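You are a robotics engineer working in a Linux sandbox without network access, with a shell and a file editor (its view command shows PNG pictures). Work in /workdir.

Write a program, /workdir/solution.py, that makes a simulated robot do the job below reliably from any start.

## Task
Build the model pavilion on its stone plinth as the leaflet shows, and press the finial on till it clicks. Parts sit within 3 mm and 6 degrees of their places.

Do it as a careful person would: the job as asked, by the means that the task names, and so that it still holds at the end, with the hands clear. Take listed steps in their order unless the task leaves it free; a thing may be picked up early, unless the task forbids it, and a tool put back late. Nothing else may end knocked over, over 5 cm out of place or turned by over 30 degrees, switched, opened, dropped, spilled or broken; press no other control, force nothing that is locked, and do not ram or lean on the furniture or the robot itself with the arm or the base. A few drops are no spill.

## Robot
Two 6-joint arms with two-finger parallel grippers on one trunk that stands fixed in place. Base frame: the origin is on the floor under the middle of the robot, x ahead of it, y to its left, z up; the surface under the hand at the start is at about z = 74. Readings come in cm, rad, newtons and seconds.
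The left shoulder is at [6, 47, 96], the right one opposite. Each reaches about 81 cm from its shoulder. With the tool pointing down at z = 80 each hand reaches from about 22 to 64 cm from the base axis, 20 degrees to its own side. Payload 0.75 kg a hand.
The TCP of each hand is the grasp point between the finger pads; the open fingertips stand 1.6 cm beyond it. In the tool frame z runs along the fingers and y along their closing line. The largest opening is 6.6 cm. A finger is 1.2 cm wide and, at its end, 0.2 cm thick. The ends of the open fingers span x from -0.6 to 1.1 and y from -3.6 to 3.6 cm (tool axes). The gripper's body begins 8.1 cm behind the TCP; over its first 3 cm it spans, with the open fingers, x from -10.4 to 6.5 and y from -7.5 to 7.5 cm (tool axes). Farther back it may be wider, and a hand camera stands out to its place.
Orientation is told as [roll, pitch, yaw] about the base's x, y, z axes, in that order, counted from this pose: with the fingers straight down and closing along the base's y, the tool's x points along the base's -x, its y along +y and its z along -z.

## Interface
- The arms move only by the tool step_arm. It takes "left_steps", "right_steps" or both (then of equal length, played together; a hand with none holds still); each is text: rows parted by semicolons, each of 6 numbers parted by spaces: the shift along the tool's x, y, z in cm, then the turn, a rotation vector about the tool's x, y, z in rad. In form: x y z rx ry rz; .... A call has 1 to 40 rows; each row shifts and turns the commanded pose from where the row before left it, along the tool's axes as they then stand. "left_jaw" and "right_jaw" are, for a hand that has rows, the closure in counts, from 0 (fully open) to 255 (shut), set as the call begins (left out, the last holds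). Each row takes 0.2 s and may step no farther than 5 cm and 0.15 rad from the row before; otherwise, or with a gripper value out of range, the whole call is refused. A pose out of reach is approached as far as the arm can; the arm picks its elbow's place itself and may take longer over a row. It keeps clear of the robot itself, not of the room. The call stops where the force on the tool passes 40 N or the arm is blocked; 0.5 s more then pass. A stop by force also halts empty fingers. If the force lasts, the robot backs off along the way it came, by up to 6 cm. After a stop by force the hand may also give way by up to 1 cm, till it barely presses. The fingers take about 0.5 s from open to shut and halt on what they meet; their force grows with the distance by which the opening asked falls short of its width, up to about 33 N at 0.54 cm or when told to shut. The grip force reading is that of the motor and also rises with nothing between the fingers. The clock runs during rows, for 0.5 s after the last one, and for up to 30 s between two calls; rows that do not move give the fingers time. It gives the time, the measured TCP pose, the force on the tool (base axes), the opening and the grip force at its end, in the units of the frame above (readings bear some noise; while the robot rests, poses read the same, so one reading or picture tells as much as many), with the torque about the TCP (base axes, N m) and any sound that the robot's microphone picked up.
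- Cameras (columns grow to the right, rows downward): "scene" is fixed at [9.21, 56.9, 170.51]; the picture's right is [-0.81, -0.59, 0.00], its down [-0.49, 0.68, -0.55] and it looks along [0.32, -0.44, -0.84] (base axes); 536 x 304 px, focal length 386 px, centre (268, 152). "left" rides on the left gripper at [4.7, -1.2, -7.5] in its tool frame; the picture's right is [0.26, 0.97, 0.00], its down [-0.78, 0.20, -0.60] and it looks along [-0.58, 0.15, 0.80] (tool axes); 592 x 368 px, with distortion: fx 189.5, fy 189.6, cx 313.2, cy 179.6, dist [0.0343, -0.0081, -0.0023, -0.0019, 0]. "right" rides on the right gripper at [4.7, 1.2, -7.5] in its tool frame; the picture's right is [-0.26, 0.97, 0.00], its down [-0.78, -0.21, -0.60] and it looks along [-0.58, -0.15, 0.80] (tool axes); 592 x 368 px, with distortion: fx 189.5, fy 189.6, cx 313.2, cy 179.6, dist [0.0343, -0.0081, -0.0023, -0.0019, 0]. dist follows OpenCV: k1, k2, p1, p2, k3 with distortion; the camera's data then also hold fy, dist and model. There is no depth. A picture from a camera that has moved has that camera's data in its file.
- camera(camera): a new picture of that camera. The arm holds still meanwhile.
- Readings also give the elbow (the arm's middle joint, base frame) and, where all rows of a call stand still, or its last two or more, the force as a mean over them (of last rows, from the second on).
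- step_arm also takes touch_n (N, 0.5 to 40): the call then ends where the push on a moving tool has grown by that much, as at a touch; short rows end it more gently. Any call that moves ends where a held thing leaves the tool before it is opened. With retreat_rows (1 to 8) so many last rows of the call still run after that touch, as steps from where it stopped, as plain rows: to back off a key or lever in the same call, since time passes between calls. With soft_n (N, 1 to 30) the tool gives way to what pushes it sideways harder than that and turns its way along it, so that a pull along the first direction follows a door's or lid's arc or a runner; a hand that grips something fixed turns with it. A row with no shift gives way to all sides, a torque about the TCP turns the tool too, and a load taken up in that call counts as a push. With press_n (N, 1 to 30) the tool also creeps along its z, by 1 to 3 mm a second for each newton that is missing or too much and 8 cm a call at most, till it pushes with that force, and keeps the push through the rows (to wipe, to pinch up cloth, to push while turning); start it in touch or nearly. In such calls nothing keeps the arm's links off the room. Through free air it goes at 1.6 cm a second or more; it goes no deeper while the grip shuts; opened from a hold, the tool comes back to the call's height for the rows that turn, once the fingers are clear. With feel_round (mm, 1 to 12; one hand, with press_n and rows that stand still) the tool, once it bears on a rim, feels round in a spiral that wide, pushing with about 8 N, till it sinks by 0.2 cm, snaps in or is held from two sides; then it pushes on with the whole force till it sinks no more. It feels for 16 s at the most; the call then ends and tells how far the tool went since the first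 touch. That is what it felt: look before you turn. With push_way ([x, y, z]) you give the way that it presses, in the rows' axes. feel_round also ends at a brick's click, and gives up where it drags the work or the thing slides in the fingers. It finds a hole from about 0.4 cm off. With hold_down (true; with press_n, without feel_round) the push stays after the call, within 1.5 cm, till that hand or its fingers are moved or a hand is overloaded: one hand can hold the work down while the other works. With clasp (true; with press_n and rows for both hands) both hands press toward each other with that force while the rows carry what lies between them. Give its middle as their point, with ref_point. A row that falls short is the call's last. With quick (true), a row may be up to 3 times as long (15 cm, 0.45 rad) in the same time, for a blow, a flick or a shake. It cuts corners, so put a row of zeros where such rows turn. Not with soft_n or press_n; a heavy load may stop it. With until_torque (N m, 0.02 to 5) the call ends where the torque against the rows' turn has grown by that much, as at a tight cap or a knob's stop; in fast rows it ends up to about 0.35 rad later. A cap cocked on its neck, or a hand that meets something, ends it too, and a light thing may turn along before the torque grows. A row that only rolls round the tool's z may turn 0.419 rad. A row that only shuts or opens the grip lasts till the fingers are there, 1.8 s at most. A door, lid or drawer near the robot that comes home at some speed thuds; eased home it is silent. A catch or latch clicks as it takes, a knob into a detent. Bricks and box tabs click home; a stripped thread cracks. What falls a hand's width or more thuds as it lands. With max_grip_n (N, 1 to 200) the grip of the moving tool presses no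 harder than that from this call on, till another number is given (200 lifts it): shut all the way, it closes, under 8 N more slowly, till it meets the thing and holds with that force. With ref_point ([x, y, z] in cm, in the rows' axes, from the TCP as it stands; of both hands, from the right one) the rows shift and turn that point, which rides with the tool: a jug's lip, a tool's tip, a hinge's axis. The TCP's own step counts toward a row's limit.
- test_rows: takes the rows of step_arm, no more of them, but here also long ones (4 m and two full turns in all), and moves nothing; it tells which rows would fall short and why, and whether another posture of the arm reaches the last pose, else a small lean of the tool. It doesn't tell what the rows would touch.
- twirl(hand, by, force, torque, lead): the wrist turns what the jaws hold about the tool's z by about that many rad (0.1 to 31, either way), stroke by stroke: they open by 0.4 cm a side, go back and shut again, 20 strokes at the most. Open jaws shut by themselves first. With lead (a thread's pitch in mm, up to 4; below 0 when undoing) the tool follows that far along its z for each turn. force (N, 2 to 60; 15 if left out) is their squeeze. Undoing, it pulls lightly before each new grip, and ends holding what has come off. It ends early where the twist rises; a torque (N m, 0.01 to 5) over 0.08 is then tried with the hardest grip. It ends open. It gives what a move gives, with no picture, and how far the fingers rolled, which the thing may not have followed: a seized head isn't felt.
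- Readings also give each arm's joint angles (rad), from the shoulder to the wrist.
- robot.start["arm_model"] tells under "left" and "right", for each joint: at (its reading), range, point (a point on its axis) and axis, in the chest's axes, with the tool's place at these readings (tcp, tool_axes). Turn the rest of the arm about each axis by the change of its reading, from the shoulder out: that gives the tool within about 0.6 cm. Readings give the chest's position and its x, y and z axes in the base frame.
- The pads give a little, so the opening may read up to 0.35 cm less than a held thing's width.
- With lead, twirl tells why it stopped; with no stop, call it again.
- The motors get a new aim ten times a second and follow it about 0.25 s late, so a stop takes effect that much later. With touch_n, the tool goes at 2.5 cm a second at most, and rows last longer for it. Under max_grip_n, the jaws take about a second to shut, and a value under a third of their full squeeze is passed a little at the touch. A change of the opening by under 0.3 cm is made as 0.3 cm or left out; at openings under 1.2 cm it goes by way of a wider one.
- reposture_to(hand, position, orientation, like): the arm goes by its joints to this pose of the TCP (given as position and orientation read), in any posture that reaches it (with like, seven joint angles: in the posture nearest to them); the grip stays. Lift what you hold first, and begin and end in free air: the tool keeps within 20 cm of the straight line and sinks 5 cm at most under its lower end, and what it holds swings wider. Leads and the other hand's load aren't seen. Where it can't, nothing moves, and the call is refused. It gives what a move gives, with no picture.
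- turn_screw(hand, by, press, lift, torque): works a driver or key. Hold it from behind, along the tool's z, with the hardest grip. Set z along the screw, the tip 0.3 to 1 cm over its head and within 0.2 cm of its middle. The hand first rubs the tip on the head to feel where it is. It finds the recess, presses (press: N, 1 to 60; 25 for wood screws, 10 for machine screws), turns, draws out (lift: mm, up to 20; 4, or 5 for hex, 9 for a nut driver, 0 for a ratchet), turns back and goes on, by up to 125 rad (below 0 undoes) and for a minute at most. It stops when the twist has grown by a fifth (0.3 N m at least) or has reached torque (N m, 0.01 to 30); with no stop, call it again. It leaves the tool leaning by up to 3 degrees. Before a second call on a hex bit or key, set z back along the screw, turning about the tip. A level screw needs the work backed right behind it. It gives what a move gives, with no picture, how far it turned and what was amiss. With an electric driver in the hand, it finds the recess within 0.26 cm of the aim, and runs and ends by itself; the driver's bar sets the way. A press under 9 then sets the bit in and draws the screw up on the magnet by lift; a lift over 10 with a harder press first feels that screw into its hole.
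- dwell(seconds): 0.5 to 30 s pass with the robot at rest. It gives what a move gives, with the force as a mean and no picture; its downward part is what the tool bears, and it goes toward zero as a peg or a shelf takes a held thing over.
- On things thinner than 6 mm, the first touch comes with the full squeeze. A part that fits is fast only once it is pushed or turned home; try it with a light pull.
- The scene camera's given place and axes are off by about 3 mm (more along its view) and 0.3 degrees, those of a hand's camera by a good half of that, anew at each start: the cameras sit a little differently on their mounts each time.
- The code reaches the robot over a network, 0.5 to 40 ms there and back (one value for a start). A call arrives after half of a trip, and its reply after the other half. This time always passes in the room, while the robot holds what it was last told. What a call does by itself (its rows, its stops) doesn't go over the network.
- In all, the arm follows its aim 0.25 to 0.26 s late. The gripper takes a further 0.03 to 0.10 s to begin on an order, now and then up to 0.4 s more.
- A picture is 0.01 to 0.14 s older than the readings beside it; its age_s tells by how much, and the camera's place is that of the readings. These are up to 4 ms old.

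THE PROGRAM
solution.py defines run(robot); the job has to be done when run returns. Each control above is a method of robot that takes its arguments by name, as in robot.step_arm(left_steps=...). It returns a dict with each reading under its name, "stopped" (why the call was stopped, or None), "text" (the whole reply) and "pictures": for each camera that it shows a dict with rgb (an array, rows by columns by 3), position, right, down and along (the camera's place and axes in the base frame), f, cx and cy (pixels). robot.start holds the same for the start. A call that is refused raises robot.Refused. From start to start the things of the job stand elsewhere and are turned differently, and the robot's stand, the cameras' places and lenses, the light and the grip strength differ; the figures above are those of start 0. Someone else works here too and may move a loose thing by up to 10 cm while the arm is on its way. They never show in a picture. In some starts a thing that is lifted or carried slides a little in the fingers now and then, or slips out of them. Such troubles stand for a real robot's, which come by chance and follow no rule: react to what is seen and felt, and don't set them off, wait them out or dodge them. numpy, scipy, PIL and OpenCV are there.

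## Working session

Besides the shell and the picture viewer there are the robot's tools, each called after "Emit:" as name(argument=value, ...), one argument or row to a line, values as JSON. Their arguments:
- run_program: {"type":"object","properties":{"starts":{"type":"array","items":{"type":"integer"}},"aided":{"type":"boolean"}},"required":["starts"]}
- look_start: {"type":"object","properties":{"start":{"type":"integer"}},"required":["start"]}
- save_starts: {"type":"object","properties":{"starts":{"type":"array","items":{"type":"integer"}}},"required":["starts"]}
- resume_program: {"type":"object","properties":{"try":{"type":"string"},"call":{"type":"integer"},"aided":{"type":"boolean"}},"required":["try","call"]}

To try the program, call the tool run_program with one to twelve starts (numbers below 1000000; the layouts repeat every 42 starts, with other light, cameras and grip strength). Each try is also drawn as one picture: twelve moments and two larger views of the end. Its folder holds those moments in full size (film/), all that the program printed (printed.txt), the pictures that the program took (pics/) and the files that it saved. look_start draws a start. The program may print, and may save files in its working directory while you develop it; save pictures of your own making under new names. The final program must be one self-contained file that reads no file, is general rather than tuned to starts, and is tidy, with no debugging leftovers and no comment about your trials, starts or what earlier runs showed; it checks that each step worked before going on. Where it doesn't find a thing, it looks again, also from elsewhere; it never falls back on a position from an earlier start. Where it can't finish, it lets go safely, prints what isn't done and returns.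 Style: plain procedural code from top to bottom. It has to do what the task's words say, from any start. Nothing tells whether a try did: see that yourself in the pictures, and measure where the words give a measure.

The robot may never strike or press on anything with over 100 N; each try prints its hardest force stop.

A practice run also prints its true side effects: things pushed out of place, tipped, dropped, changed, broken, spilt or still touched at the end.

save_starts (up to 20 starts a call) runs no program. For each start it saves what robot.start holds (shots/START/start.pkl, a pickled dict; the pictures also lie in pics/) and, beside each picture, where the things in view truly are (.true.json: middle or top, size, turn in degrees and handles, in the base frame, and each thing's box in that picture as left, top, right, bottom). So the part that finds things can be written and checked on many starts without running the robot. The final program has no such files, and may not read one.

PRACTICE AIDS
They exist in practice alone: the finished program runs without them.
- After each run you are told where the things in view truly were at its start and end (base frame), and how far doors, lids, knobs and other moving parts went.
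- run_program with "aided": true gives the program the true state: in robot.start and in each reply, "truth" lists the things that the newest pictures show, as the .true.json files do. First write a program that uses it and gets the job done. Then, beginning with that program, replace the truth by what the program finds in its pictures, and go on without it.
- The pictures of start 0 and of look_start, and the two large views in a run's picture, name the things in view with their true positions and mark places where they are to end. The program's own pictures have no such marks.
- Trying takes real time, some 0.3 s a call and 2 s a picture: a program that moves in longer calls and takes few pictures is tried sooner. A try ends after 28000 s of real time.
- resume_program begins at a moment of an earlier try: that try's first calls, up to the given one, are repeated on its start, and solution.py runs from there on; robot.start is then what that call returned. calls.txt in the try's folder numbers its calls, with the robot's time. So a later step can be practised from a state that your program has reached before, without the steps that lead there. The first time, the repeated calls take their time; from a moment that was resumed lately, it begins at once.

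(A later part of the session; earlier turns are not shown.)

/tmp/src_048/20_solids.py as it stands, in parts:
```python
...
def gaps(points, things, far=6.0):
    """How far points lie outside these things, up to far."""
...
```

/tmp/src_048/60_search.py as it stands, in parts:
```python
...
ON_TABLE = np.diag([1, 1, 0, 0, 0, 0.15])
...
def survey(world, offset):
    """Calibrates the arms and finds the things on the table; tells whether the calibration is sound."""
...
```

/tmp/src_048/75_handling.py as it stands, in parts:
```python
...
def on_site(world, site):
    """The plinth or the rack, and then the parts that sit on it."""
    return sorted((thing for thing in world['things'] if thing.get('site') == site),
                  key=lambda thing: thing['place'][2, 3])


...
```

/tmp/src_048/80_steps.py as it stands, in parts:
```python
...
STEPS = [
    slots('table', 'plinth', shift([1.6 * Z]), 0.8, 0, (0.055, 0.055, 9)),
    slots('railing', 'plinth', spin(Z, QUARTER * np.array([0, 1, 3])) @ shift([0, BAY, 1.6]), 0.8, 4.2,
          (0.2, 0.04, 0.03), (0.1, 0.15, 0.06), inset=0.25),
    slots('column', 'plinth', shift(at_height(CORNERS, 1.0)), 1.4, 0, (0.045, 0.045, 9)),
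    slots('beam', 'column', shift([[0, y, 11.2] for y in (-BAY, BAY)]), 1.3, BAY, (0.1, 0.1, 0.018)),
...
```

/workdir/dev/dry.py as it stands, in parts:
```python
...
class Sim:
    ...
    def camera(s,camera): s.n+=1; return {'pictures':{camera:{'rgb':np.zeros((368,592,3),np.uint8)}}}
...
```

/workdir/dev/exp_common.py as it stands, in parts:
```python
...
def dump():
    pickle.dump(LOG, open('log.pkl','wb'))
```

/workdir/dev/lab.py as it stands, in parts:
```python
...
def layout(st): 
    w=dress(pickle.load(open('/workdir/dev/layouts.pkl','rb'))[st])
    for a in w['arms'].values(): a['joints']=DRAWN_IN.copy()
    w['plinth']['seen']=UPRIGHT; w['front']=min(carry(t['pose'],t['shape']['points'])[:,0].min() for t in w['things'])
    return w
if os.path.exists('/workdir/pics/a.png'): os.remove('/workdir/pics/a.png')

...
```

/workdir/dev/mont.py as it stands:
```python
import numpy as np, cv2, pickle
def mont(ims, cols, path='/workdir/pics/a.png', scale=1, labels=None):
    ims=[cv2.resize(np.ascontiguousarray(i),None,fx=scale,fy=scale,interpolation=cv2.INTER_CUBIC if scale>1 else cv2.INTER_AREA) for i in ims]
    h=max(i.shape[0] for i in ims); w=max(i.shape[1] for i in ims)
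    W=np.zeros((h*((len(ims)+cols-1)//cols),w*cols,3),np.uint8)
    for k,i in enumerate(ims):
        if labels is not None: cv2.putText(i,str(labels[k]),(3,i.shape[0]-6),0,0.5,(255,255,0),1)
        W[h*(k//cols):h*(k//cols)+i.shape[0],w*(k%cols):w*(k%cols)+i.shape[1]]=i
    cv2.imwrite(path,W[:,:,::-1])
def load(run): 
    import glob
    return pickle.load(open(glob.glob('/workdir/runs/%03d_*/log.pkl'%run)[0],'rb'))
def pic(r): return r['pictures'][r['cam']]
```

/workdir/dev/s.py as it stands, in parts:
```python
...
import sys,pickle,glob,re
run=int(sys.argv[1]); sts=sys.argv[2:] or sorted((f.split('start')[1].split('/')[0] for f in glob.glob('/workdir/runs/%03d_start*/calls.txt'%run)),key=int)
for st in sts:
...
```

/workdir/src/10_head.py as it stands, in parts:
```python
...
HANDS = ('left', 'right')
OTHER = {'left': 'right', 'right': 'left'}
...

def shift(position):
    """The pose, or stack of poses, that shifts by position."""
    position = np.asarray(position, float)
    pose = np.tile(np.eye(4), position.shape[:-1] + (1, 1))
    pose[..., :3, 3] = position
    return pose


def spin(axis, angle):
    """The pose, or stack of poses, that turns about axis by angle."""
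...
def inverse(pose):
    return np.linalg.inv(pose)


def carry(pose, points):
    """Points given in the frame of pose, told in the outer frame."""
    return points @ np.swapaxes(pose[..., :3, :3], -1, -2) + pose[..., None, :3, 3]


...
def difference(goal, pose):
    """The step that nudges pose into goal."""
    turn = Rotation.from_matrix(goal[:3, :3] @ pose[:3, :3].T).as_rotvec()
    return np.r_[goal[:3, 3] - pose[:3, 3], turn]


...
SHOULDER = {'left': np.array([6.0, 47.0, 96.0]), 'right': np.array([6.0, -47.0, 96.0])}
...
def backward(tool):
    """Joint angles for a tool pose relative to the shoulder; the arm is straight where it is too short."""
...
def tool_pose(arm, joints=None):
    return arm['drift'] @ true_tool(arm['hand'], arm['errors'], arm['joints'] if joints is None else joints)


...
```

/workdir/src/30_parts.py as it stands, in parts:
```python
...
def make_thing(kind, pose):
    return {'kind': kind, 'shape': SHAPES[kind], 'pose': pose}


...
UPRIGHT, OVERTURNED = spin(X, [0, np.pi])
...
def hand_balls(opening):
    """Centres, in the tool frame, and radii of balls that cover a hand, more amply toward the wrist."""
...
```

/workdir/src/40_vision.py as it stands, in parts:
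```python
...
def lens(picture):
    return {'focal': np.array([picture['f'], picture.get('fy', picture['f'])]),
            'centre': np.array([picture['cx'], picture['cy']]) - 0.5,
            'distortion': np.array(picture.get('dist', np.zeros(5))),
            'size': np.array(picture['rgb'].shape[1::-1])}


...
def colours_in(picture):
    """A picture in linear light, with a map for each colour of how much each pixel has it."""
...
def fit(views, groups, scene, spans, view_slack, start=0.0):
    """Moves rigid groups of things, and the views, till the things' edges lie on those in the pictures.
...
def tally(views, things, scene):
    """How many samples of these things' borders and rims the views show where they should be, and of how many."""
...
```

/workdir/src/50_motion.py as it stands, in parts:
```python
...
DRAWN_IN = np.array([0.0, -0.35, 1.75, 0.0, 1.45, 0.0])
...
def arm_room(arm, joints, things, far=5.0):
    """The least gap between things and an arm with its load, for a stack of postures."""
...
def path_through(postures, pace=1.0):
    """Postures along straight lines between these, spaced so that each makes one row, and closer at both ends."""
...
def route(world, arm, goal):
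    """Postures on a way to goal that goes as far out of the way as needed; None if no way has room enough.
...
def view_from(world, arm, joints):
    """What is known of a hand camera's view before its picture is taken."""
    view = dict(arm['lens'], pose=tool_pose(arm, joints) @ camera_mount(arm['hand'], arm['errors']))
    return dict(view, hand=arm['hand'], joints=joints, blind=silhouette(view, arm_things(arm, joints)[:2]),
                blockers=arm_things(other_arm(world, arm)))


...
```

View /workdir/runs/048_start4003/film.png

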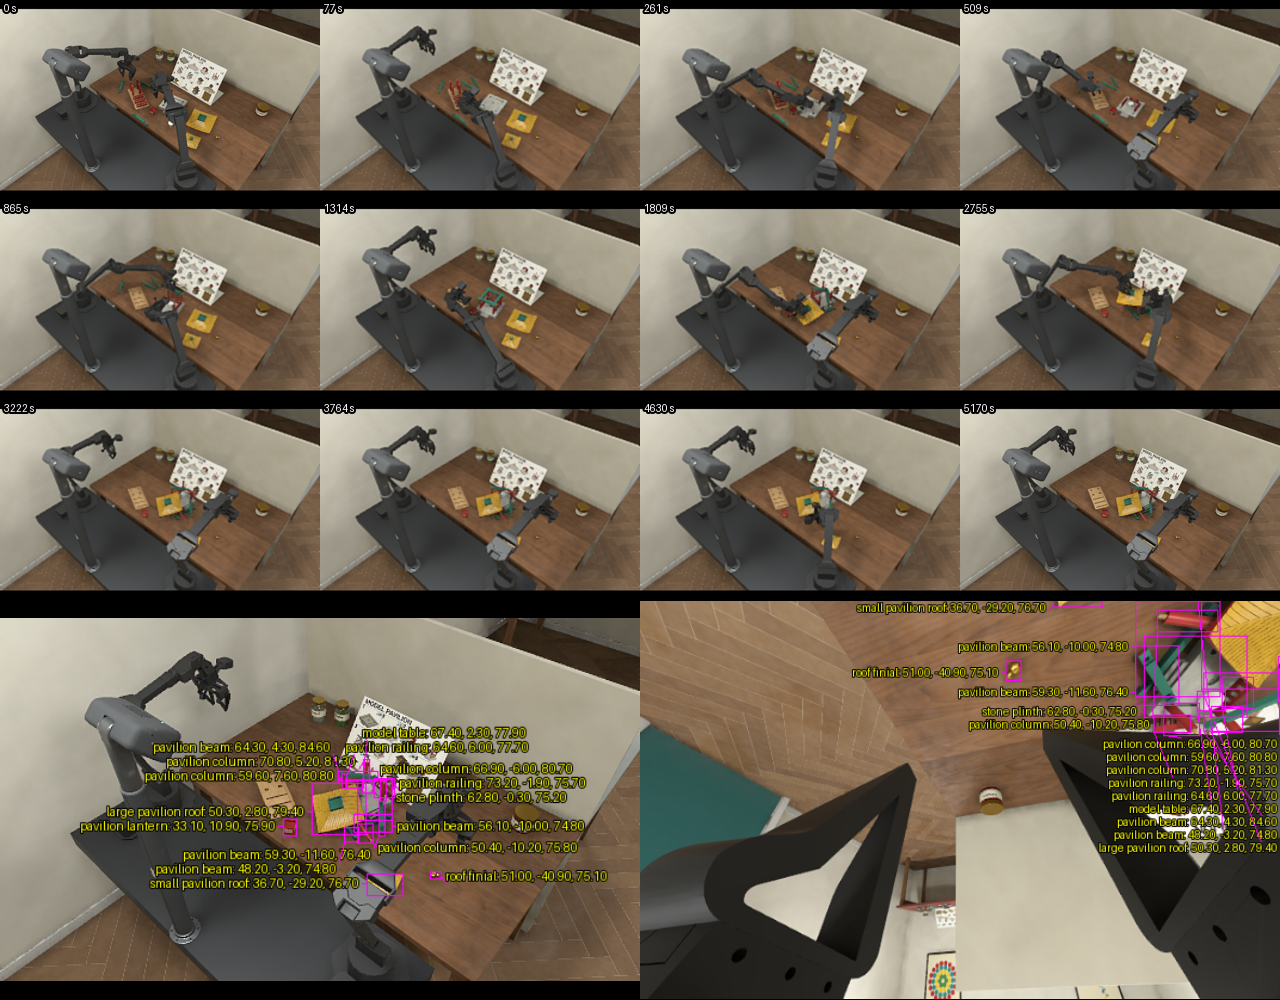

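```bash
cd /workdir/runs/048_start4003; ls | head; ls pics | wc -l; ls pics | head -4; head -c 900 calls.txt; echo; grep -n -i "stop\|heard\|thud" calls.txt | cut -c1-200 | head -20
```

```text
calls.txt
film
film.png
pics
printed.txt
solution.py
1168
000_left.json
000_left.png
000_right.json
000_right.png
1 0.8 s reposture_to
2 4.9 s step_arm
3 5.7 s reposture_to
4 9.8 s step_arm
5 9.8 s camera
6 10.6 s reposture_to
7 13.3 s step_arm
8 13.4 s camera
9 14.1 s reposture_to
10 16.7 s step_arm
11 16.7 s camera
12 17.5 s reposture_to
13 21.2 s step_arm
14 21.3 s camera
15 22.0 s reposture_to
16 24.6 s step_arm
17 24.6 s camera
18 25.4 s reposture_to
19 28.3 s step_arm
20 29.0 s reposture_to
21 32.8 s step_arm
22 32.8 s camera
23 33.5 s reposture_to
24 36.3 s step_arm
25 36.3 s camera
26 37.1 s reposture_to
27 39.6 s step_arm
28 39.6 s camera
29 40.4 s reposture_to
30 44.1 s step_arm
31 44.2 s camera
32 44.9 s reposture_to
33 47.5 s step_arm
34 47.5 s camera
35 51.4 s reposture_to
36 57.7 s step_arm
37 57.8 s camera
38 58.5 s reposture_to
39 63.3 s step_arm
40 63.3 s camera
41 64.0 s reposture_to
42 67.6 s step_arm
43 67.6 s camera
44 68.4 s reposture_to
45 77.1 s step_arm
46 78.8 s step_arm
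47
```

```bash
cd /workdir/runs/048_start4003; cat pics/010_*.json | head -c 900; echo; cat > /workdir/dev/pl.py <<'EOF'
"""pl.py FOLDER t0 t1 : list calls;  pl.py FOLDER n n n ... (>=3) : montage of the pictures at these calls"""
import sys,glob,json,numpy as np,cv2
d='/workdir/runs/'+sys.argv[1]; C=[l.split() for l in open(d+'/calls.txt')]
P=sorted((p for p in glob.glob(d+'/pics/*.png') if '/000_' not in p),key=lambda p:int(p.split('/')[-1].split('_')[0]))
cam=dict(zip([int(c[0]) for c in C if c[3]=='camera'],P)); a=list(map(int,sys.argv[2:]))
if len(a)==2:
    s='';t0=None
    for c,b in zip(C[1:],C):
        if a[0]<=float(c[1])<=a[1]:
            if c[3]=='camera':
                p=cam[int(c[0])]; j=json.load(open(p[:-3]+'json')); print(c[0],c[1],s,p.split('_')[-1][0].upper(),np.round(j['position']).astype(int)); s=''
            else: s+=c[3][0]+'%.0f '%(float(c[1])-float(b[1]))
else:
    T=[]
    for n in a:
        im=cv2.resize(cv2.imread(cam[n]),(360,224),interpolation=cv2.INTER_AREA); cv2.putText(im,'%d %s'%(n,cam[n].split('_')[-1][0]),(4,216),0,.6,(0,255,255),2); T.append(im)
    T+=[0*T[0]]*(-len(T)%4); cv2.imwrite('/workdir/pics/a.png',np.vstack([np.hstack(T[k:k+4]) for k in range(0,len(T),4)]))
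EOF
python3 /workdir/dev/pl.py 048_start4003 1380 1760
```

```text
{"position": [43.16, 34.55, 112.25], "right": [0.862, 0.5068, -0.0061], "down": [0.4127, -0.6949, 0.5888], "along": [0.2941, -0.5101, -0.8082], "f": 189.5, "cx": 313.2, "cy": 179.6, "fy": 189.6, "dist": [0.0343, -0.0081, -0.0023, -0.0019, 0], "model": "radial", "age_s": 0.042}
934 1385.8 s1 s1 s1 s1 s1 s1 s1 s1  L [52 25 98]
935 1385.8  R [43  0 92]
939 1398.0 s8 s2 s2  L [52 25 98]
940 1398.0  R [38 -1 96]
945 1418.5 r7 s4 r1 s8  L [ 60  11 100]
948 1427.1 r1 s8  L [24  5 93]
951 1434.3 r1 s6  L [34 15 94]
957 1454.0 r1 s8 r1 s9 s2  R [26 -7 93]
961 1467.3 r1 s8 s4  R [ 37 -12  92]
965 1478.0 r1 s9 s1  R [30 13 95]
970 1493.6 r6 s5 r1 s4  L [ 42  52 112]
973 1497.1 r1 s3  L [ 42  31 112]
976 1500.4 r1 s2  L [ 35  15 112]
979 1505.0 r1 s4  L [ 41  18 112]
982 1508.3 r1 s3  L [ 26  19 113]
987 1516.7 r1 s3 r1 s4  R [ 42 -52 112]
990 1520.2 r1 s3  R [ 42 -31 112]
993 1523.6 r1 s2  R [ 35 -15 112]
996 1528.1 r1 s4  R [ 41 -17 112]
999 1531.4 r1 s2  R [ 26 -19 113]
1004 1549.4 r9 s3 r1 s5  L [ 29 -10  87]
1008 1560.8 r1 s8 s2  L [30 12 84]
1012 1572.7 r1 s9 s2  L [29 -1 91]
1019 1593.8 r1 s9 s1 r1 s9 s1  R [31 -9 86]
1023 1606.4 r1 s8 s3  R [ 34 -11  86]
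1026 1614.5 r1 s7  R [29  6 87]
1031 1636.2 r11 s5 r1 s5  L [51 25 80]
1043 1661.1 s2 s2 s1 s2 s1 s2 s2 s2 r1 s8 s3  L [38 24 92]
1047 1672.8 r1 s8 s2  L [22 17 88]
1050 1680.9 r1 s7  L [ 31 -10  95]
1055 1695.4 r1 s8 r1 s5  R [ 31 -14  88]
1059 1707.5 r1 s8 s3  R [ 25 -12  90]
1062 1716.8 r1 s9  R [22  0 88]
1067 1732.9 r6 s4 r1 s5  L [29  1 92]
1070 1739.7 r1 s6  L [30 -3 92]
1073 1747.0 r1 s6  L [31 13 85]
```

```bash
cd /workdir/dev; python3 pl.py 048_start4003 1180 1380; python3 pl.py 048_start4003 934 935 939 940 945 948 951 957 961 965 976 996
```

```text
823 1189.5 s2 s2 s1 s2 r1 s4  L [42  1 96]
828 1199.2 s1 s2 r3 s4  L [42  1 94]
829 1199.3  R [ 51 -13  98]
831 1202.0 s3  L [42  3 94]
832 1202.0  R [ 51 -13  98]
840 1208.3 s2 s1 s1 s1 s1 s1 s1  L [42  3 92]
841 1208.3  R [ 51 -13  98]
848 1213.9 s2 s1 s1 s1 s1 s1  L [42  3 92]
849 1213.9  R [ 51 -13  98]
853 1220.6 s3 s2 s2  L [38  2 97]
854 1220.6  R [ 51 -13  98]
861 1239.9 r2 s4 r1 s4 r3 s5  L [55 18 94]
862 1239.9  R [44 -8 93]
870 1252.7 s2 s2 s2 s2 s1 s2 s2  L [55 18 94]
871 1252.7  R [44 -8 95]
877 1270.4 r2 s4 r1 s8 s2  L [36 26 90]
881 1281.2 r1 s9 s2  L [28 10 90]
884 1289.8 r1 s8  L [36 -6 98]
889 1305.6 r1 s8 r1 s7  R [ 57 -12 100]
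892 1314.0 r1 s8  R [29 12 93]
895 1323.3 r1 s9  R [ 45 -16  90]
900 1338.6 r3 s3 r1 s8  R [ 58 -38  84]
909 1355.9 s1 s2 s2 s2 s1 s2 r1 s7  R [43  0 97]
914 1366.2 s1 s1 r3 s5  L [52 25 98]
915 1366.3  R [43  0 94]
```

View /workdir/pics/a.png

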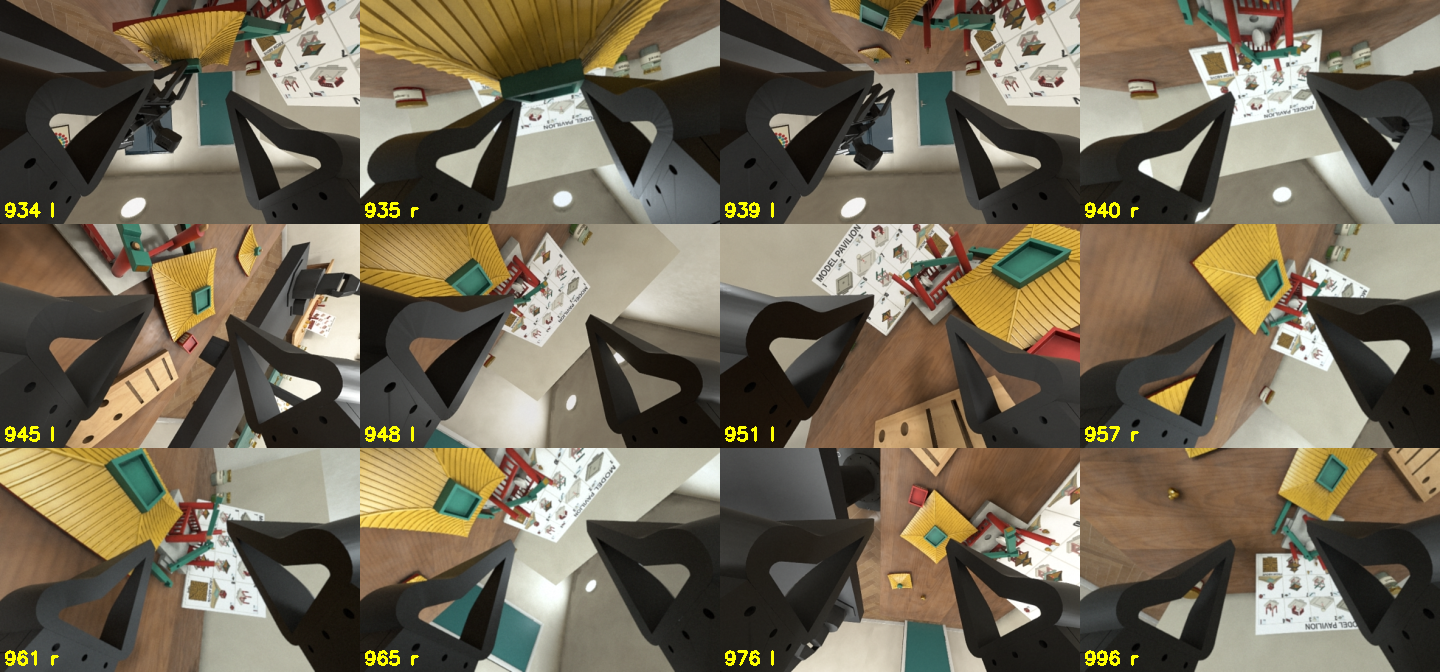

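```bash
cd /workdir/dev; python3 pl.py 048_start4003 870 877 881 884 889 892 895 900 909 914 915 925; sed -n '885,910p' ../runs/048_start4003/calls.txt | tr '\n' ';'
```

```text
885 1290.5 s reposture_to;886 1298.3 s step_arm;887 1299.0 s reposture_to;888 1305.6 s step_arm;889 1305.6 s camera;890 1306.4 s reposture_to;891 1313.9 s step_arm;892 1314.0 s camera;893 1314.7 s reposture_to;894 1323.3 s step_arm;895 1323.3 s camera;896 1326.6 s reposture_to;897 1330.0 s step_arm;898 1330.9 s reposture_to;899 1338.6 s step_arm;900 1338.6 s camera;901 1340.0 s step_arm;902 1341.6 s step_arm;903 1343.1 s step_arm;904 1345.0 s step_arm;905 1346.0 s step_arm;906 1347.7 s step_arm;907 1348.8 s reposture_to;908 1355.9 s step_arm;909 1355.9 s camera;910 1357.1 s step_arm;Traceback (most recent call last):
  File "/workdir/dev/pl.py", line 16, in <module>
    im=cv2.resize(cv2.imread(cam[n]),(360,224),interpolation=cv2.INTER_AREA); cv2.putText(im,'%d %s'%(n,cam[n].split('_')[-1][0]),(4,216),0,.6,(0,255,255),2); T.append(im)
                             ~~~^^^
KeyError: 925
```

View /workdir/pics/a.png

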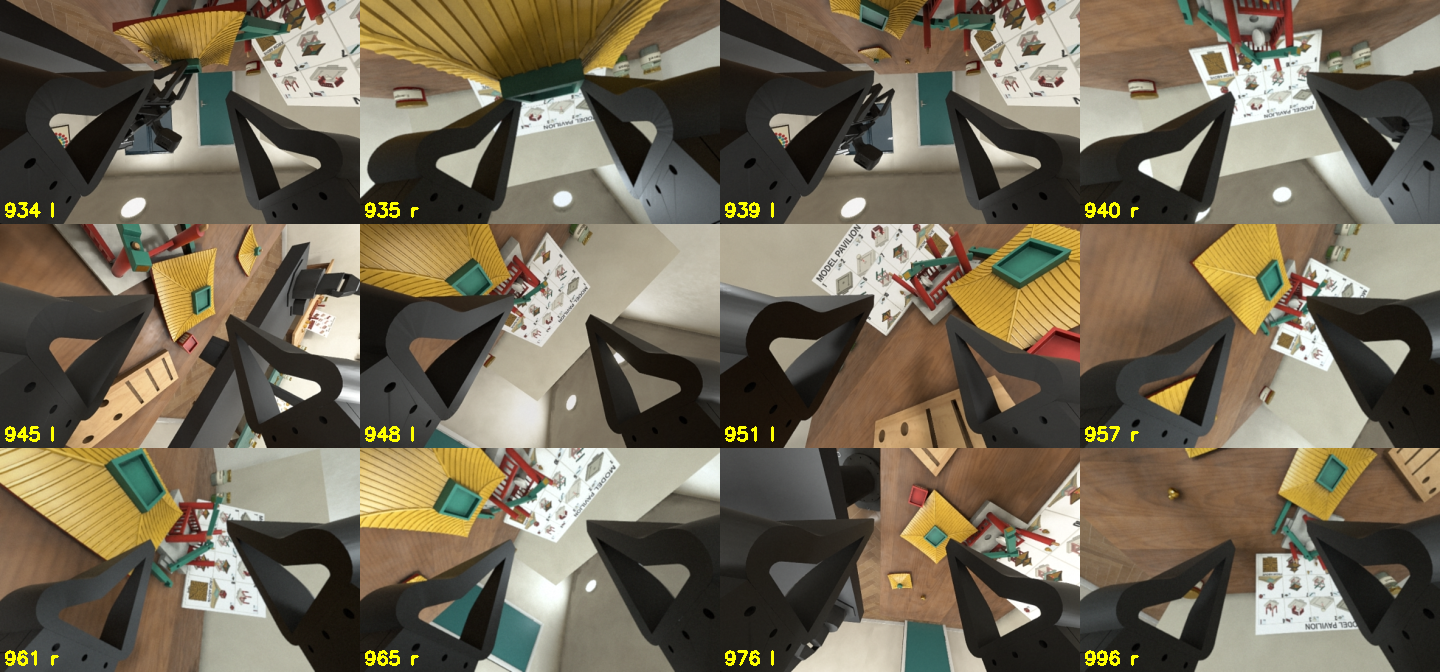

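```bash
cd /workdir/dev; rm ../pics/a.png; python3 pl.py 048_start4003 884 889 892 895 900 909 914 915
```

```text
(no output)
```

View /workdir/pics/a.png

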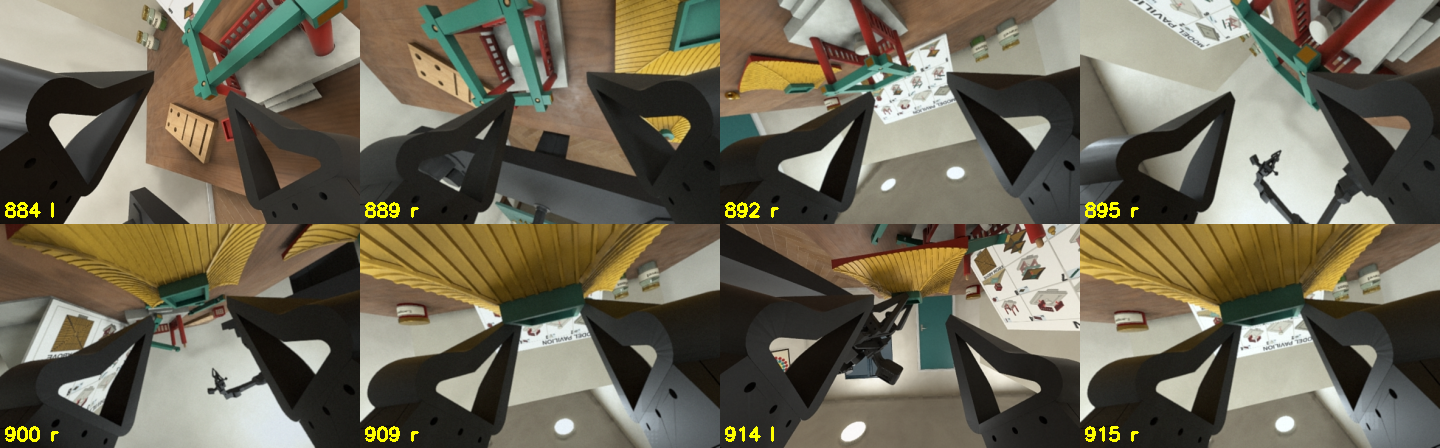

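```bash
cd /workdir; cat > solution.py <<'EOF'
def run(robot):
    print(robot.start['text'][:1500])
    robot.camera(camera='scene')
    robot.camera(camera='right')
EOF
```

```text
(no output)
```

Emit:
resume_program(
  try="048_start4003",
  call=894,
)

```text
start 4003: the program ran to its end; ended at 1323 s after 2 calls; force stops 0; side effects: none; picture: runs/049_start4003/film.png
truly, at the start (base frame, cm): stone plinth middle [53.7, 1.4, 75.2], turned -80.0 degrees; pavilion column middle [49.0, 34.4, 80.2], turned -118.0 degrees; pavilion column middle [46.4, 29.4, 80.2], turned -118.0 degrees; pavilion column middle [44.0, 37.0, 80.2], turned -118.0 degrees; pavilion column middle [41.5, 32.0, 80.2], turned -118.0 degrees; pavilion railing middle [41.5, 26.1, 77.1], turned -28.0 degrees; pavilion railing middle [39.5, 22.1, 77.1], turned -28.0 degrees; pavilion railing middle [37.4, 18.1, 77.1], turned -28.0 degrees; model table middle [38.1, -10.1, 75.9], turned -76.0 degrees; pavilion beam middle [27.6, 10.4, 74.7], turned -91.0 degrees; pavilion beam middle [42.5, 47.5, 74.7], turned 35.0 degrees; pavilion beam middle [58.1, 30.9, 74.7], turned -85.0 degrees; pavilion beam middle [65.2, 31.0, 74.7], turned -116.0 degrees; large pavilion roof middle [55.7, -24.1, 76.6], turned 106.0 degrees; pavilion lantern middle [39.1, 8.0, 75.9], turned 98.0 degrees; small pavilion roof middle [36.7, -29.2, 76.7], turned 16.0 degrees
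truly, at the end (base frame, cm): stone plinth middle [50.3, 1.1, 75.2], turned -79.0 degrees; pavilion column middle [45.0, 5.8, 80.7], turned -140.0 degrees; pavilion column middle [47.0, -5.1, 80.7], turned 161.0 degrees; pavilion column middle [55.8, 7.8, 80.7], turned 171.0 degrees; pavilion column middle [57.8, -3.0, 80.7], turned 160.0 degrees; pavilion railing middle [50.4, 6.8, 77.7], turned -169.0 degrees; pavilion railing middle [52.3, -4.1, 77.7], turned 11.0 degrees; pavilion railing middle [56.8, 2.4, 77.7], turned 101.0 degrees; model table middle [51.4, 1.3, 77.5], turned -56.0 degrees; pavilion beam middle [56.8, 2.3, 85.9], turned -79.0 degrees; pavilion beam middle [46.0, 0.3, 85.9], turned 101.0 degrees; pavilion beam middle [52.4, -4.1, 85.9], turned -169.0 degrees; pavilion beam middle [50.4, 6.8, 85.9], turned -169.0 degrees; large pavilion roof middle [55.7, -24.1, 76.6], turned 106.0 degrees; pavilion lantern middle [39.1, 8.0, 75.9], turned 98.0 degrees; small pavilion roof middle [36.7, -29.2, 76.7], turned 16.0 degrees
time_s: 1323.3
left_position: [36.41, 46.98, 112.03]
left_orientation: [-0.002, -0.284, 0.0]
left_ft_force: [5.0, -1.4, 4.0]
left_mean force: [5.37, -1.0, 4.17]
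left_torque: [0.06, 0.13, -0.05]
left_width: 6.61
left_grasp_force: 0.0
left_joint angles: [0.0, -0.353, 0.0, 1.756, 0.0, 1.454, 0.0]
left_elbow: [1.2, 46.99, 126.21]
right_position: [47.6, -7.62, 91.36]
right_orientation: [-1.305, -0.484, 2.333]
right_ft_force: [4.6, 4.8, -5.3]
right_mean force: [5.07, 4.47, -4.9]
right_torque: [0.04, -0.09, 0.06]
right_width: 6.57
right_grasp_force: 0.0
right_joint angles: [0.691, 0.496, 0.0, 1.977, 2.836, 0.684, 2.26]
right_elbow: [21.0, -34.6, 119.61]
right joints allow a turn about the tool's z of: [0.698, -5.236]
chest position: [-0.0, -0.01, 96.02]
chest axes: [[1.0, 0.0, 0.0], [0.0, 1.0, 0.0], [0.0, 0.0, 1.0]]
```

Emit:
resume_program(
  try="048_start4003",
  call=896,
)

```text
start 4003: the program ran to its end; ended at 1327 s after 2 calls; force stops 0; side effects: none; picture: runs/050_start4003/film.png
truly, at the start (base frame, cm): stone plinth middle [53.7, 1.4, 75.2], turned -80.0 degrees; pavilion column middle [49.0, 34.4, 80.2], turned -118.0 degrees; pavilion column middle [46.4, 29.4, 80.2], turned -118.0 degrees; pavilion column middle [44.0, 37.0, 80.2], turned -118.0 degrees; pavilion column middle [41.5, 32.0, 80.2], turned -118.0 degrees; pavilion railing middle [41.5, 26.1, 77.1], turned -28.0 degrees; pavilion railing middle [39.5, 22.1, 77.1], turned -28.0 degrees; pavilion railing middle [37.4, 18.1, 77.1], turned -28.0 degrees; model table middle [38.1, -10.1, 75.9], turned -76.0 degrees; pavilion beam middle [27.6, 10.4, 74.7], turned -91.0 degrees; pavilion beam middle [42.5, 47.5, 74.7], turned 35.0 degrees; pavilion beam middle [58.1, 30.9, 74.7], turned -85.0 degrees; pavilion beam middle [65.2, 31.0, 74.7], turned -116.0 degrees; large pavilion roof middle [55.7, -24.1, 76.6], turned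 106.0 degrees; pavilion lantern middle [39.1, 8.0, 75.9], turned 98.0 degrees; small pavilion roof middle [36.7, -29.2, 76.7], turned 16.0 degrees
truly, at the end (base frame, cm): stone plinth middle [50.3, 1.1, 75.2], turned -79.0 degrees; pavilion column middle [45.0, 5.8, 80.7], turned -140.0 degrees; pavilion column middle [47.0, -5.1, 80.7], turned 161.0 degrees; pavilion column middle [55.8, 7.8, 80.7], turned 171.0 degrees; pavilion column middle [57.8, -3.0, 80.7], turned 160.0 degrees; pavilion railing middle [50.4, 6.8, 77.7], turned -169.0 degrees; pavilion railing middle [52.3, -4.1, 77.7], turned 11.0 degrees; pavilion railing middle [56.8, 2.4, 77.7], turned 101.0 degrees; model table middle [51.4, 1.3, 77.5], turned -56.0 degrees; pavilion beam middle [56.8, 2.3, 85.9], turned -79.0 degrees; pavilion beam middle [46.0, 0.3, 85.9], turned 101.0 degrees; pavilion beam middle [52.4, -4.1, 85.9], turned -169.0 degrees; pavilion beam middle [50.4, 6.8, 85.9], turned -169.0 degrees; large pavilion roof middle [55.7, -24.1, 76.6], turned 106.0 degrees; pavilion lantern middle [39.1, 8.0, 75.9], turned 98.0 degrees; small pavilion roof middle [36.7, -29.2, 76.7], turned 16.0 degrees
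time_s: 1326.6
left_position: [36.41, 46.98, 112.03]
left_orientation: [-0.002, -0.284, 0.0]
left_ft_force: [5.0, -1.4, 4.0]
left_torque: [0.08, 0.07, -0.08]
left_width: 6.61
left_grasp_force: 0.1
left_joint angles: [0.0, -0.353, 0.0, 1.756, 0.0, 1.454, 0.0]
left_elbow: [1.2, 47.01, 126.2]
right_position: [47.63, -7.66, 91.39]
right_orientation: [-1.306, -0.483, 2.333]
right_ft_force: [4.5, 4.1, -4.8]
right_torque: [-0.05, -0.04, 0.04]
right_width: 6.57
right_grasp_force: 0.1
right_joint angles: [0.691, 0.496, 0.0, 1.977, 2.836, 0.684, 2.26]
right_elbow: [21.0, -34.59, 119.62]
chest position: [-0.0, -0.01, 96.02]
chest axes: [[1.0, 0.0, 0.0], [0.0, 1.0, 0.0], [0.0, 0.0, 1.0]]
```

Emit:
resume_program(
  try="048_start4003",
  call=897,
)

```text
start 4003: the program ran to its end; ended at 1330 s after 2 calls; force stops 1, the hardest at 109 N; side effects: none; picture: runs/051_start4003/film.png
truly, at the start (base frame, cm): stone plinth middle [53.7, 1.4, 75.2], turned -80.0 degrees; pavilion column middle [49.0, 34.4, 80.2], turned -118.0 degrees; pavilion column middle [46.4, 29.4, 80.2], turned -118.0 degrees; pavilion column middle [44.0, 37.0, 80.2], turned -118.0 degrees; pavilion column middle [41.5, 32.0, 80.2], turned -118.0 degrees; pavilion railing middle [41.5, 26.1, 77.1], turned -28.0 degrees; pavilion railing middle [39.5, 22.1, 77.1], turned -28.0 degrees; pavilion railing middle [37.4, 18.1, 77.1], turned -28.0 degrees; model table middle [38.1, -10.1, 75.9], turned -76.0 degrees; pavilion beam middle [27.6, 10.4, 74.7], turned -91.0 degrees; pavilion beam middle [42.5, 47.5, 74.7], turned 35.0 degrees; pavilion beam middle [58.1, 30.9, 74.7], turned -85.0 degrees; pavilion beam middle [65.2, 31.0, 74.7], turned -116.0 degrees; large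 pavilion roof middle [55.7, -24.1, 76.6], turned 106.0 degrees; pavilion lantern middle [39.1, 8.0, 75.9], turned 98.0 degrees; small pavilion roof middle [36.7, -29.2, 76.7], turned 16.0 degrees
truly, at the end (base frame, cm): stone plinth middle [62.7, -0.3, 75.2], turned -16.0 degrees; pavilion column middle [56.3, -3.0, 80.7], turned -72.0 degrees; pavilion column middle [66.8, -6.0, 80.7], turned -139.0 degrees; pavilion column middle [59.5, 7.0, 80.8], turned -117.0 degrees; pavilion column middle [70.8, 5.6, 81.4], turned -139.0 degrees; pavilion railing middle [57.5, 2.3, 77.7], turned -106.0 degrees; pavilion railing middle [69.1, -0.4, 78.2], turned 73.0 degrees; pavilion railing middle [64.6, 6.2, 77.7], turned 164.0 degrees; model table middle [67.5, 2.3, 77.9], turned -30.0 degrees; pavilion beam middle [64.3, 3.7, 84.3], turned -29.0 degrees; pavilion beam middle [57.7, -7.8, 76.5], turned 143.0 degrees; pavilion beam middle [65.6, -2.8, 79.9], turned -129.0 degrees; pavilion beam middle [47.5, -1.5, 75.0], turned -127.0 degrees; large pavilion roof middle [55.7, -24.1, 76.6], turned 106.0 degrees; pavilion lantern middle [39.1, 8.0, 75.9], turned 98.0 degrees; small pavilion roof middle [36.7, -29.2, 76.7], turned 16.0 degrees
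time_s: 1330.0
left_position: [36.33, 47.01, 112.06]
left_orientation: [-0.002, -0.284, 0.002]
left_ft_force: [-3.4, -0.7, -2.6]
left_torque: [0.01, -0.14, -0.02]
left_width: 6.61
left_grasp_force: 0.1
left_joint angles: [0.0, -0.354, 0.0, 1.758, 0.002, 1.456, 0.0]
left_elbow: [1.2, 47.01, 126.2]
right_position: [51.95, -6.98, 94.02]
right_orientation: [-1.464, 0.89, 2.777]
right_ft_force: [5.3, 2.4, -3.2]
right_torque: [-0.13, -0.08, 0.02]
right_width: 6.19
right_grasp_force: 0.1
right_joint angles: [0.534, 0.627, 0.0, 1.742, 2.351, 0.894, 1.199]
right_elbow: [25.3, -35.59, 116.82]
right joints allow a turn about the tool's z of: [1.745, -4.189]
chest position: [-0.0, -0.01, 96.02]
chest axes: [[1.0, 0.0, 0.0], [0.0, 1.0, 0.0], [0.0, 0.0, 1.0]]
stops so far: 1, the hardest at 109 N
stopped in row 15 (right hand): the force on the tool passed its limit at 109 N (the readings are from after the stop); the commanded pose is now the measured one
```

```bash
cd /workdir; cp /tmp/solution_048.py solution.py; ls runs/050_start4003/pics runs/051_start4003/film | head -40 | tr '\n' ' '; python3 - <<'EOF'
import cv2,glob,numpy as np
R=[]
for r in '050','051':
    s=cv2.imread(sorted(glob.glob('/workdir/runs/%s_start4003/pics/*scene.png'%r))[-1]); h=cv2.imread(sorted(glob.glob('/workdir/runs/%s_start4003/pics/*right.png'%r))[-1])
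    R.append(np.hstack([cv2.resize(s[110:233,200:380],(540,368),interpolation=cv2.INTER_CUBIC),h]))
cv2.imwrite('/workdir/pics/a.png',np.vstack(R))
EOF
```

```text
runs/050_start4003/pics: 957_scene.json 957_scene.png 958_right.json 958_right.png  runs/051_start4003/film: 00_1315s.png 01_1315s.png 02_1315s.png 03_1330s.png 04_1330s.png 05_1330s.png 06_1330s.png 07_1330s.png 08_1330s.png 09_1330s.png 10_1330s.png 11_1330s.png 
```

View /workdir/pics/a.png

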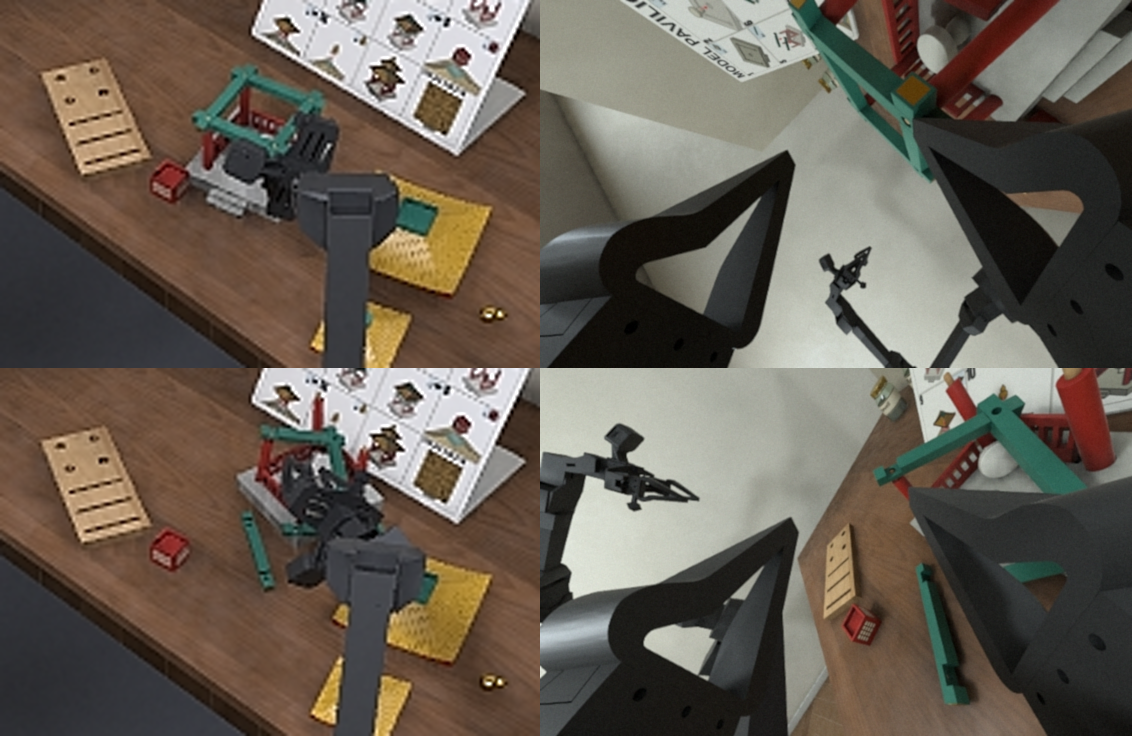

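```bash
cd /workdir/dev; cat > /tmp/r.py <<'EOF'
exec(open('lab.py').read())
import json
def rd(p,o):
    T=shift(np.array(p)-SHOULDER['right']); T[:3,:3]=Rotation.from_euler('xyz',o).as_matrix()*[-1,1,-1]; return T
T0=rd([47.63,-7.66,91.39],[-1.306,-0.483,2.333]); T1=rd([51.95,-6.98,94.02],[-1.464,0.89,2.777])
def cam(f):
    j=json.load(open(f[:-3]+'json')); C=shift(np.array(j['position'])-SHOULDER['right']); C[:3,:3]=np.c_[j['right'],j['down'],j['along']]; j['rgb']=cv2.imread(f)[...,::-1].copy(); return C,j
d='/workdir/runs/048_start4003'; C=[l.split() for l in open(d+'/calls.txt')]
P=sorted((p for p in glob.glob(d+'/pics/*.png') if '/000_' not in p),key=lambda p:int(p.split('/')[-1].split('_')[0]))
CAM=dict(zip([int(c[0]) for c in C if c[3]=='camera'],P))
C0,p0=cam(CAM[895]); M=inverse(T0)@C0
J0,J1=backward(T0),backward(T1); JG=backward(cam(CAM[900])[0]@inverse(M)); print(J0,J1,JG)
w=layout(13); base=shift([51.4,1.33,74])@spin(Z,np.radians(-79.3)); w['plinth']['pose']=base
w['things']=[t for t in w['things'] if t['kind'] not in('table','railing','column','beam')]
for st in STEPS[:5]:
    for s in st: w['things'].append(dict(make_thing(s['kind'],base@s['place']),site='plinth',place=s['place']))
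w['plinth'].update(site='plinth',place=UPRIGHT)
arm=w['arms']['right']; arm.update(errors=np.zeros(18),joints=J0,width=6.6,held=None,lens=lens(p0),drift=np.eye(4))
pav=on_site(w,'plinth'); best=None
for k in range(25):
    v=view_from(w,arm,J0)|colours_in(p0); first=v['pose']
    st=np.r_[np.zeros(6),np.random.default_rng(k).normal(0,.8,6)]
    fit([v],[(pav,0.001*ON_TABLE)],w['things'],(16,12,9,6,4,3,2),[1,1,1,.06,.06,.06],st)
    g,c=tally([v],pav,w['things'])
    if not best or g/c>best[0]: best=g/c,v['pose']
print(best[0],difference(best[1],first)); arm['drift']=best[1]@inverse(first)
print('start room',arm_room(arm,J0[None],pav),'straight to stop',arm_room(arm,np.linspace(J0,J1,8),pav))
way=route(w,arm,JG); print(way); path=path_through(way); print(len(path)); print(np.c_[path,tool_pose(arm,path)[:,:3,3],arm_room(arm,path,pav)][:22:2])
EOF
python3 /tmp/r.py
```

```text
[0.691 0.495 1.978 2.837 0.687 2.261] [0.534 0.626 1.743 2.349 0.893 1.2  ] [ 0.042  1.009  0.967  0.892  1.539 -1.982]
0.7878279118572928 [-1.045 -0.143 -0.441 -0.07  -0.006  0.013]
start room [0.253] straight to stop [0.253 0.348 0.772 1.271 2.021 2.982 3.775 4.478]
[[ 0.691  0.495  1.978  2.837  0.687  2.261]
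 [ 0.691  0.495  1.978  2.837  0.687  2.261]
 [ 0.691  0.495  1.978  2.837  0.687  2.261]
 [ 0.042  1.009  0.967  0.892  1.539 -1.982]
 [ 0.042  1.009  0.967  0.892  1.539 -1.982]
 [ 0.042  1.009  0.967  0.892  1.539 -1.982]]
44
[[ 0.686  0.499  1.97   2.823  0.693  2.229 46.657 -7.607 90.507  0.075]
 [ 0.662  0.518  1.932  2.75   0.725  2.071 47.566 -7.254 91.212  0.642]
 [ 0.633  0.541  1.887  2.663  0.763  1.881 48.554 -6.929 91.982  1.278]
 [ 0.604  0.564  1.842  2.576  0.801  1.691 49.434 -6.716 92.657  2.195]
 [ 0.575  0.587  1.797  2.489  0.839  1.502 50.214 -6.617 93.225  3.516]
 [ 0.546  0.61   1.752  2.402  0.878  1.311 50.9   -6.638 93.676  4.73 ]
 [ 0.516  0.633  1.706  2.314  0.916  1.121 51.503 -6.782 94.     5.   ]
 [ 0.487  0.657  1.661  2.227  0.954  0.929 52.031 -7.054 94.19   5.   ]
 [ 0.458  0.68   1.615  2.139  0.993  0.737 52.495 -7.462 94.241  5.   ]
 [ 0.428  0.703  1.569  2.05   1.032  0.544 52.904 -8.013 94.15   5.   ]
 [ 0.398  0.727  1.522  1.961  1.071  0.35  53.269 -8.713 93.915  5.   ]]
```

```bash
cd /workdir/dev; cat > /tmp/r2.py <<'EOF'
exec(open('/tmp/r.py').read().split("w=layout(13)")[0])
ML=np.eye(4); ML[:3,3]=[4.7,-1.2,-7.5]; R=np.c_[[0.2588,0.9659,0],[-0.775,0.2077,-0.597],[-0.5767,0.1545,0.802]]; ML[:3,:3]=Rotation.from_matrix(R).as_matrix()
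print(M)
F=np.diag([1,-1,1,1.]); ML=F@M@np.diag([-1,1,1,1.]); print(ML)
arms={h:{'hand':h,'errors':np.zeros(18),'drift':np.eye(4),'held':None,'width':6.6,'joints':DRAWN_IN} for h in HANDS}
w={'arms':arms,'things':[],'lost':[],'random':np.random.default_rng(0)}
def V(n):
    h='left' if 'left' in CAM[n] else 'right'; Cn,p=cam(CAM[n]); a=arms[h]; a['lens']=lens(p); a['joints']=backward(Cn@inverse(M if h=='right' else ML)); arms[OTHER[h]]['joints']=DRAWN_IN
    return view_from(w,a,a['joints'])|colours_in(p)
N=sorted(CAM); it=iter([N[10:15],N[15:20]])
overview=lambda w,o:[V(n) for n in N[:10]]
views_around=lambda *a:[V(n) for n in next(it)]
park=lambda *a:0
print(survey(w,0)); print(arms['right']['errors']); print([V(n)['joints'][3].round(2) for n in N[10:15]])
base=shift([51.4,1.33,74])@spin(Z,np.radians(-79.3)); print(w['plinth']['pose'][:3,3]); w['plinth']['pose']=base
w['things']=[t for t in w['things'] if t['kind'] not in('table','railing','column','beam')]
for st in STEPS[:5]:
    for s in st: w['things'].append(dict(make_thing(s['kind'],base@s['place']),site='plinth',place=s['place']))
pav=on_site(w,'plinth'); arm=arms['right']
for n in 889,892,895:
    best=None; arm['drift']=np.eye(4)
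    for k in range(12):
        v=V(n); first=v['pose']
        fit([v],[(pav,0.001*ON_TABLE)],w['things'],(16,12,9,6,4,3,2),[.5,.5,.5,.03,.03,.03],np.r_[np.zeros(6),np.random.default_rng(k).normal(0,.8,6)])
        g,c=tally([v],pav,w['things'])
        if not best or g/c>best[0]: best=g/c,v['pose']
    r0=arm_room(arm,arm['joints'][None],pav); arm['drift']=best[1]@inverse(first)
    print(n,arm['joints'],best[0],difference(best[1],first),r0,arm_room(arm,arm['joints'][None],pav))
c,r=hand_balls(6.6); g=gaps(carry(tool_pose(arm),c),pav)-r; i=g.argsort()[:4]; print(np.c_[c[i],carry(tool_pose(arm),c)[i],r[i],g[i]])
pickle.dump((arm['errors'],arm['drift']),open('/tmp/e4003.pkl','wb'))
EOF
python3 /tmp/r2.py
```

```text
[0.691 0.495 1.978 2.837 0.687 2.261] [0.534 0.626 1.743 2.349 0.893 1.2  ] [ 0.042  1.009  0.967  0.892  1.539 -1.982]
[[-0.256 -0.776 -0.577  4.704]
 [ 0.967 -0.206 -0.153  1.273]
 [ 0.    -0.596  0.803 -7.476]
 [ 0.     0.     0.     1.   ]]
[[ 0.256 -0.776 -0.577  4.704]
 [ 0.967  0.206  0.153 -1.273]
 [-0.    -0.596  0.803 -7.476]
 [ 0.     0.     0.     1.   ]]
False
[0. 0. 0. 0. 0. 0. 0. 0. 0. 0. 0. 0. 0. 0. 0. 0. 0. 0.]
[np.float64(0.44), np.float64(-1.09), np.float64(-2.55), np.float64(-1.21), np.float64(0.95)]Traceback (most recent call last):
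  File "/tmp/r2.py", line 15, in <module>
    base=shift([51.4,1.33,74])@spin(Z,np.radians(-79.3)); print(w['plinth']['pose'][:3,3]); w['plinth']['pose']=base
                                                                ~~~~~~~~~~~^^^^^^^^
TypeError: 'NoneType' object is not subscriptable
```

```bash
cd /workdir/dev; python3 pl.py 048_start4003 0 330 | awk '{print $1, $(NF-3), $(NF-2),$(NF-1),$NF}' | tr '\n' ';'; cat >> /tmp/r2.py <<'EOF'
EOF
sed -i "s/^park=lambda \*a:0/park=lambda *a:0\n_pi=plinth_in\ndef plinth_in(v,g):\n    r=_pi(v,g); print(v['hand'][0],round(r[1],2),end=' '); return r/" /tmp/r2.py; python3 /tmp/r2.py 2>&1 | tail -n +10 | head -3
```

```text
5 [ 41 55 112];8 [ 43 35 112];11 [ 38 18 112];14 [ 43 21 112];17 [ 28 20 113];22 [ 41 -55 112];25 [ 43 -34 112];28 [ 38 -18 112];31 [ 43 -21 112];34 [ 28 -21 113];37 [ 59 -11 98];40 R [34 0 99];43 [ 35 -15 100];47 R [32 8 93];50 [ 59 -14 97];55 [ 31 -12 96];58 L [32 12 99];61 [ 50 12 100];64 L [33 14 94];67 L [54 21 99];70 L [38 4 85];94 L [37 6 86];99 R [40 -5 86];126 R [39 -8 87];131 L [23 -6 82];140 L [41 0 86];145 L [41 0 83];146 [ 50 -13 88];159 L [41 0 82];160 [ 50 -13 88];163 L [41 0 82];164 [ 50 -13 88];182 L [41 0 81];183 [ 50 -13 88];187 L [36 0 85];188 [ 50 -13 88];193 L [37 21 92];204 L [42 10 98];208 L [42 10 98];209 R [32 6 88];r 0.87 r 0.58 r 0.65 r 0.55 r 0.83 r 0.63 r 0.62 r 0.72 l 0.26 l 0.27 l 0.17 l 0.0 l 0.0 r 0.82 r 0.83 r 0.87 r 0.88 r 0.0 r 0.91 r 0.91 r 0.77 r 0.84 r 0.26 l 0.0 l 0.0 l 0.15 l 0.0 l 0.28 False
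[0. 0. 0. 0. 0. 0. 0. 0. 0. 0. 0. 0. 0. 0. 0. 0. 0. 0.]
[np.float64(0.44), np.float64(-1.09), np.float64(-2.55), np.float64(-1.21), np.float64(0.95)]
```

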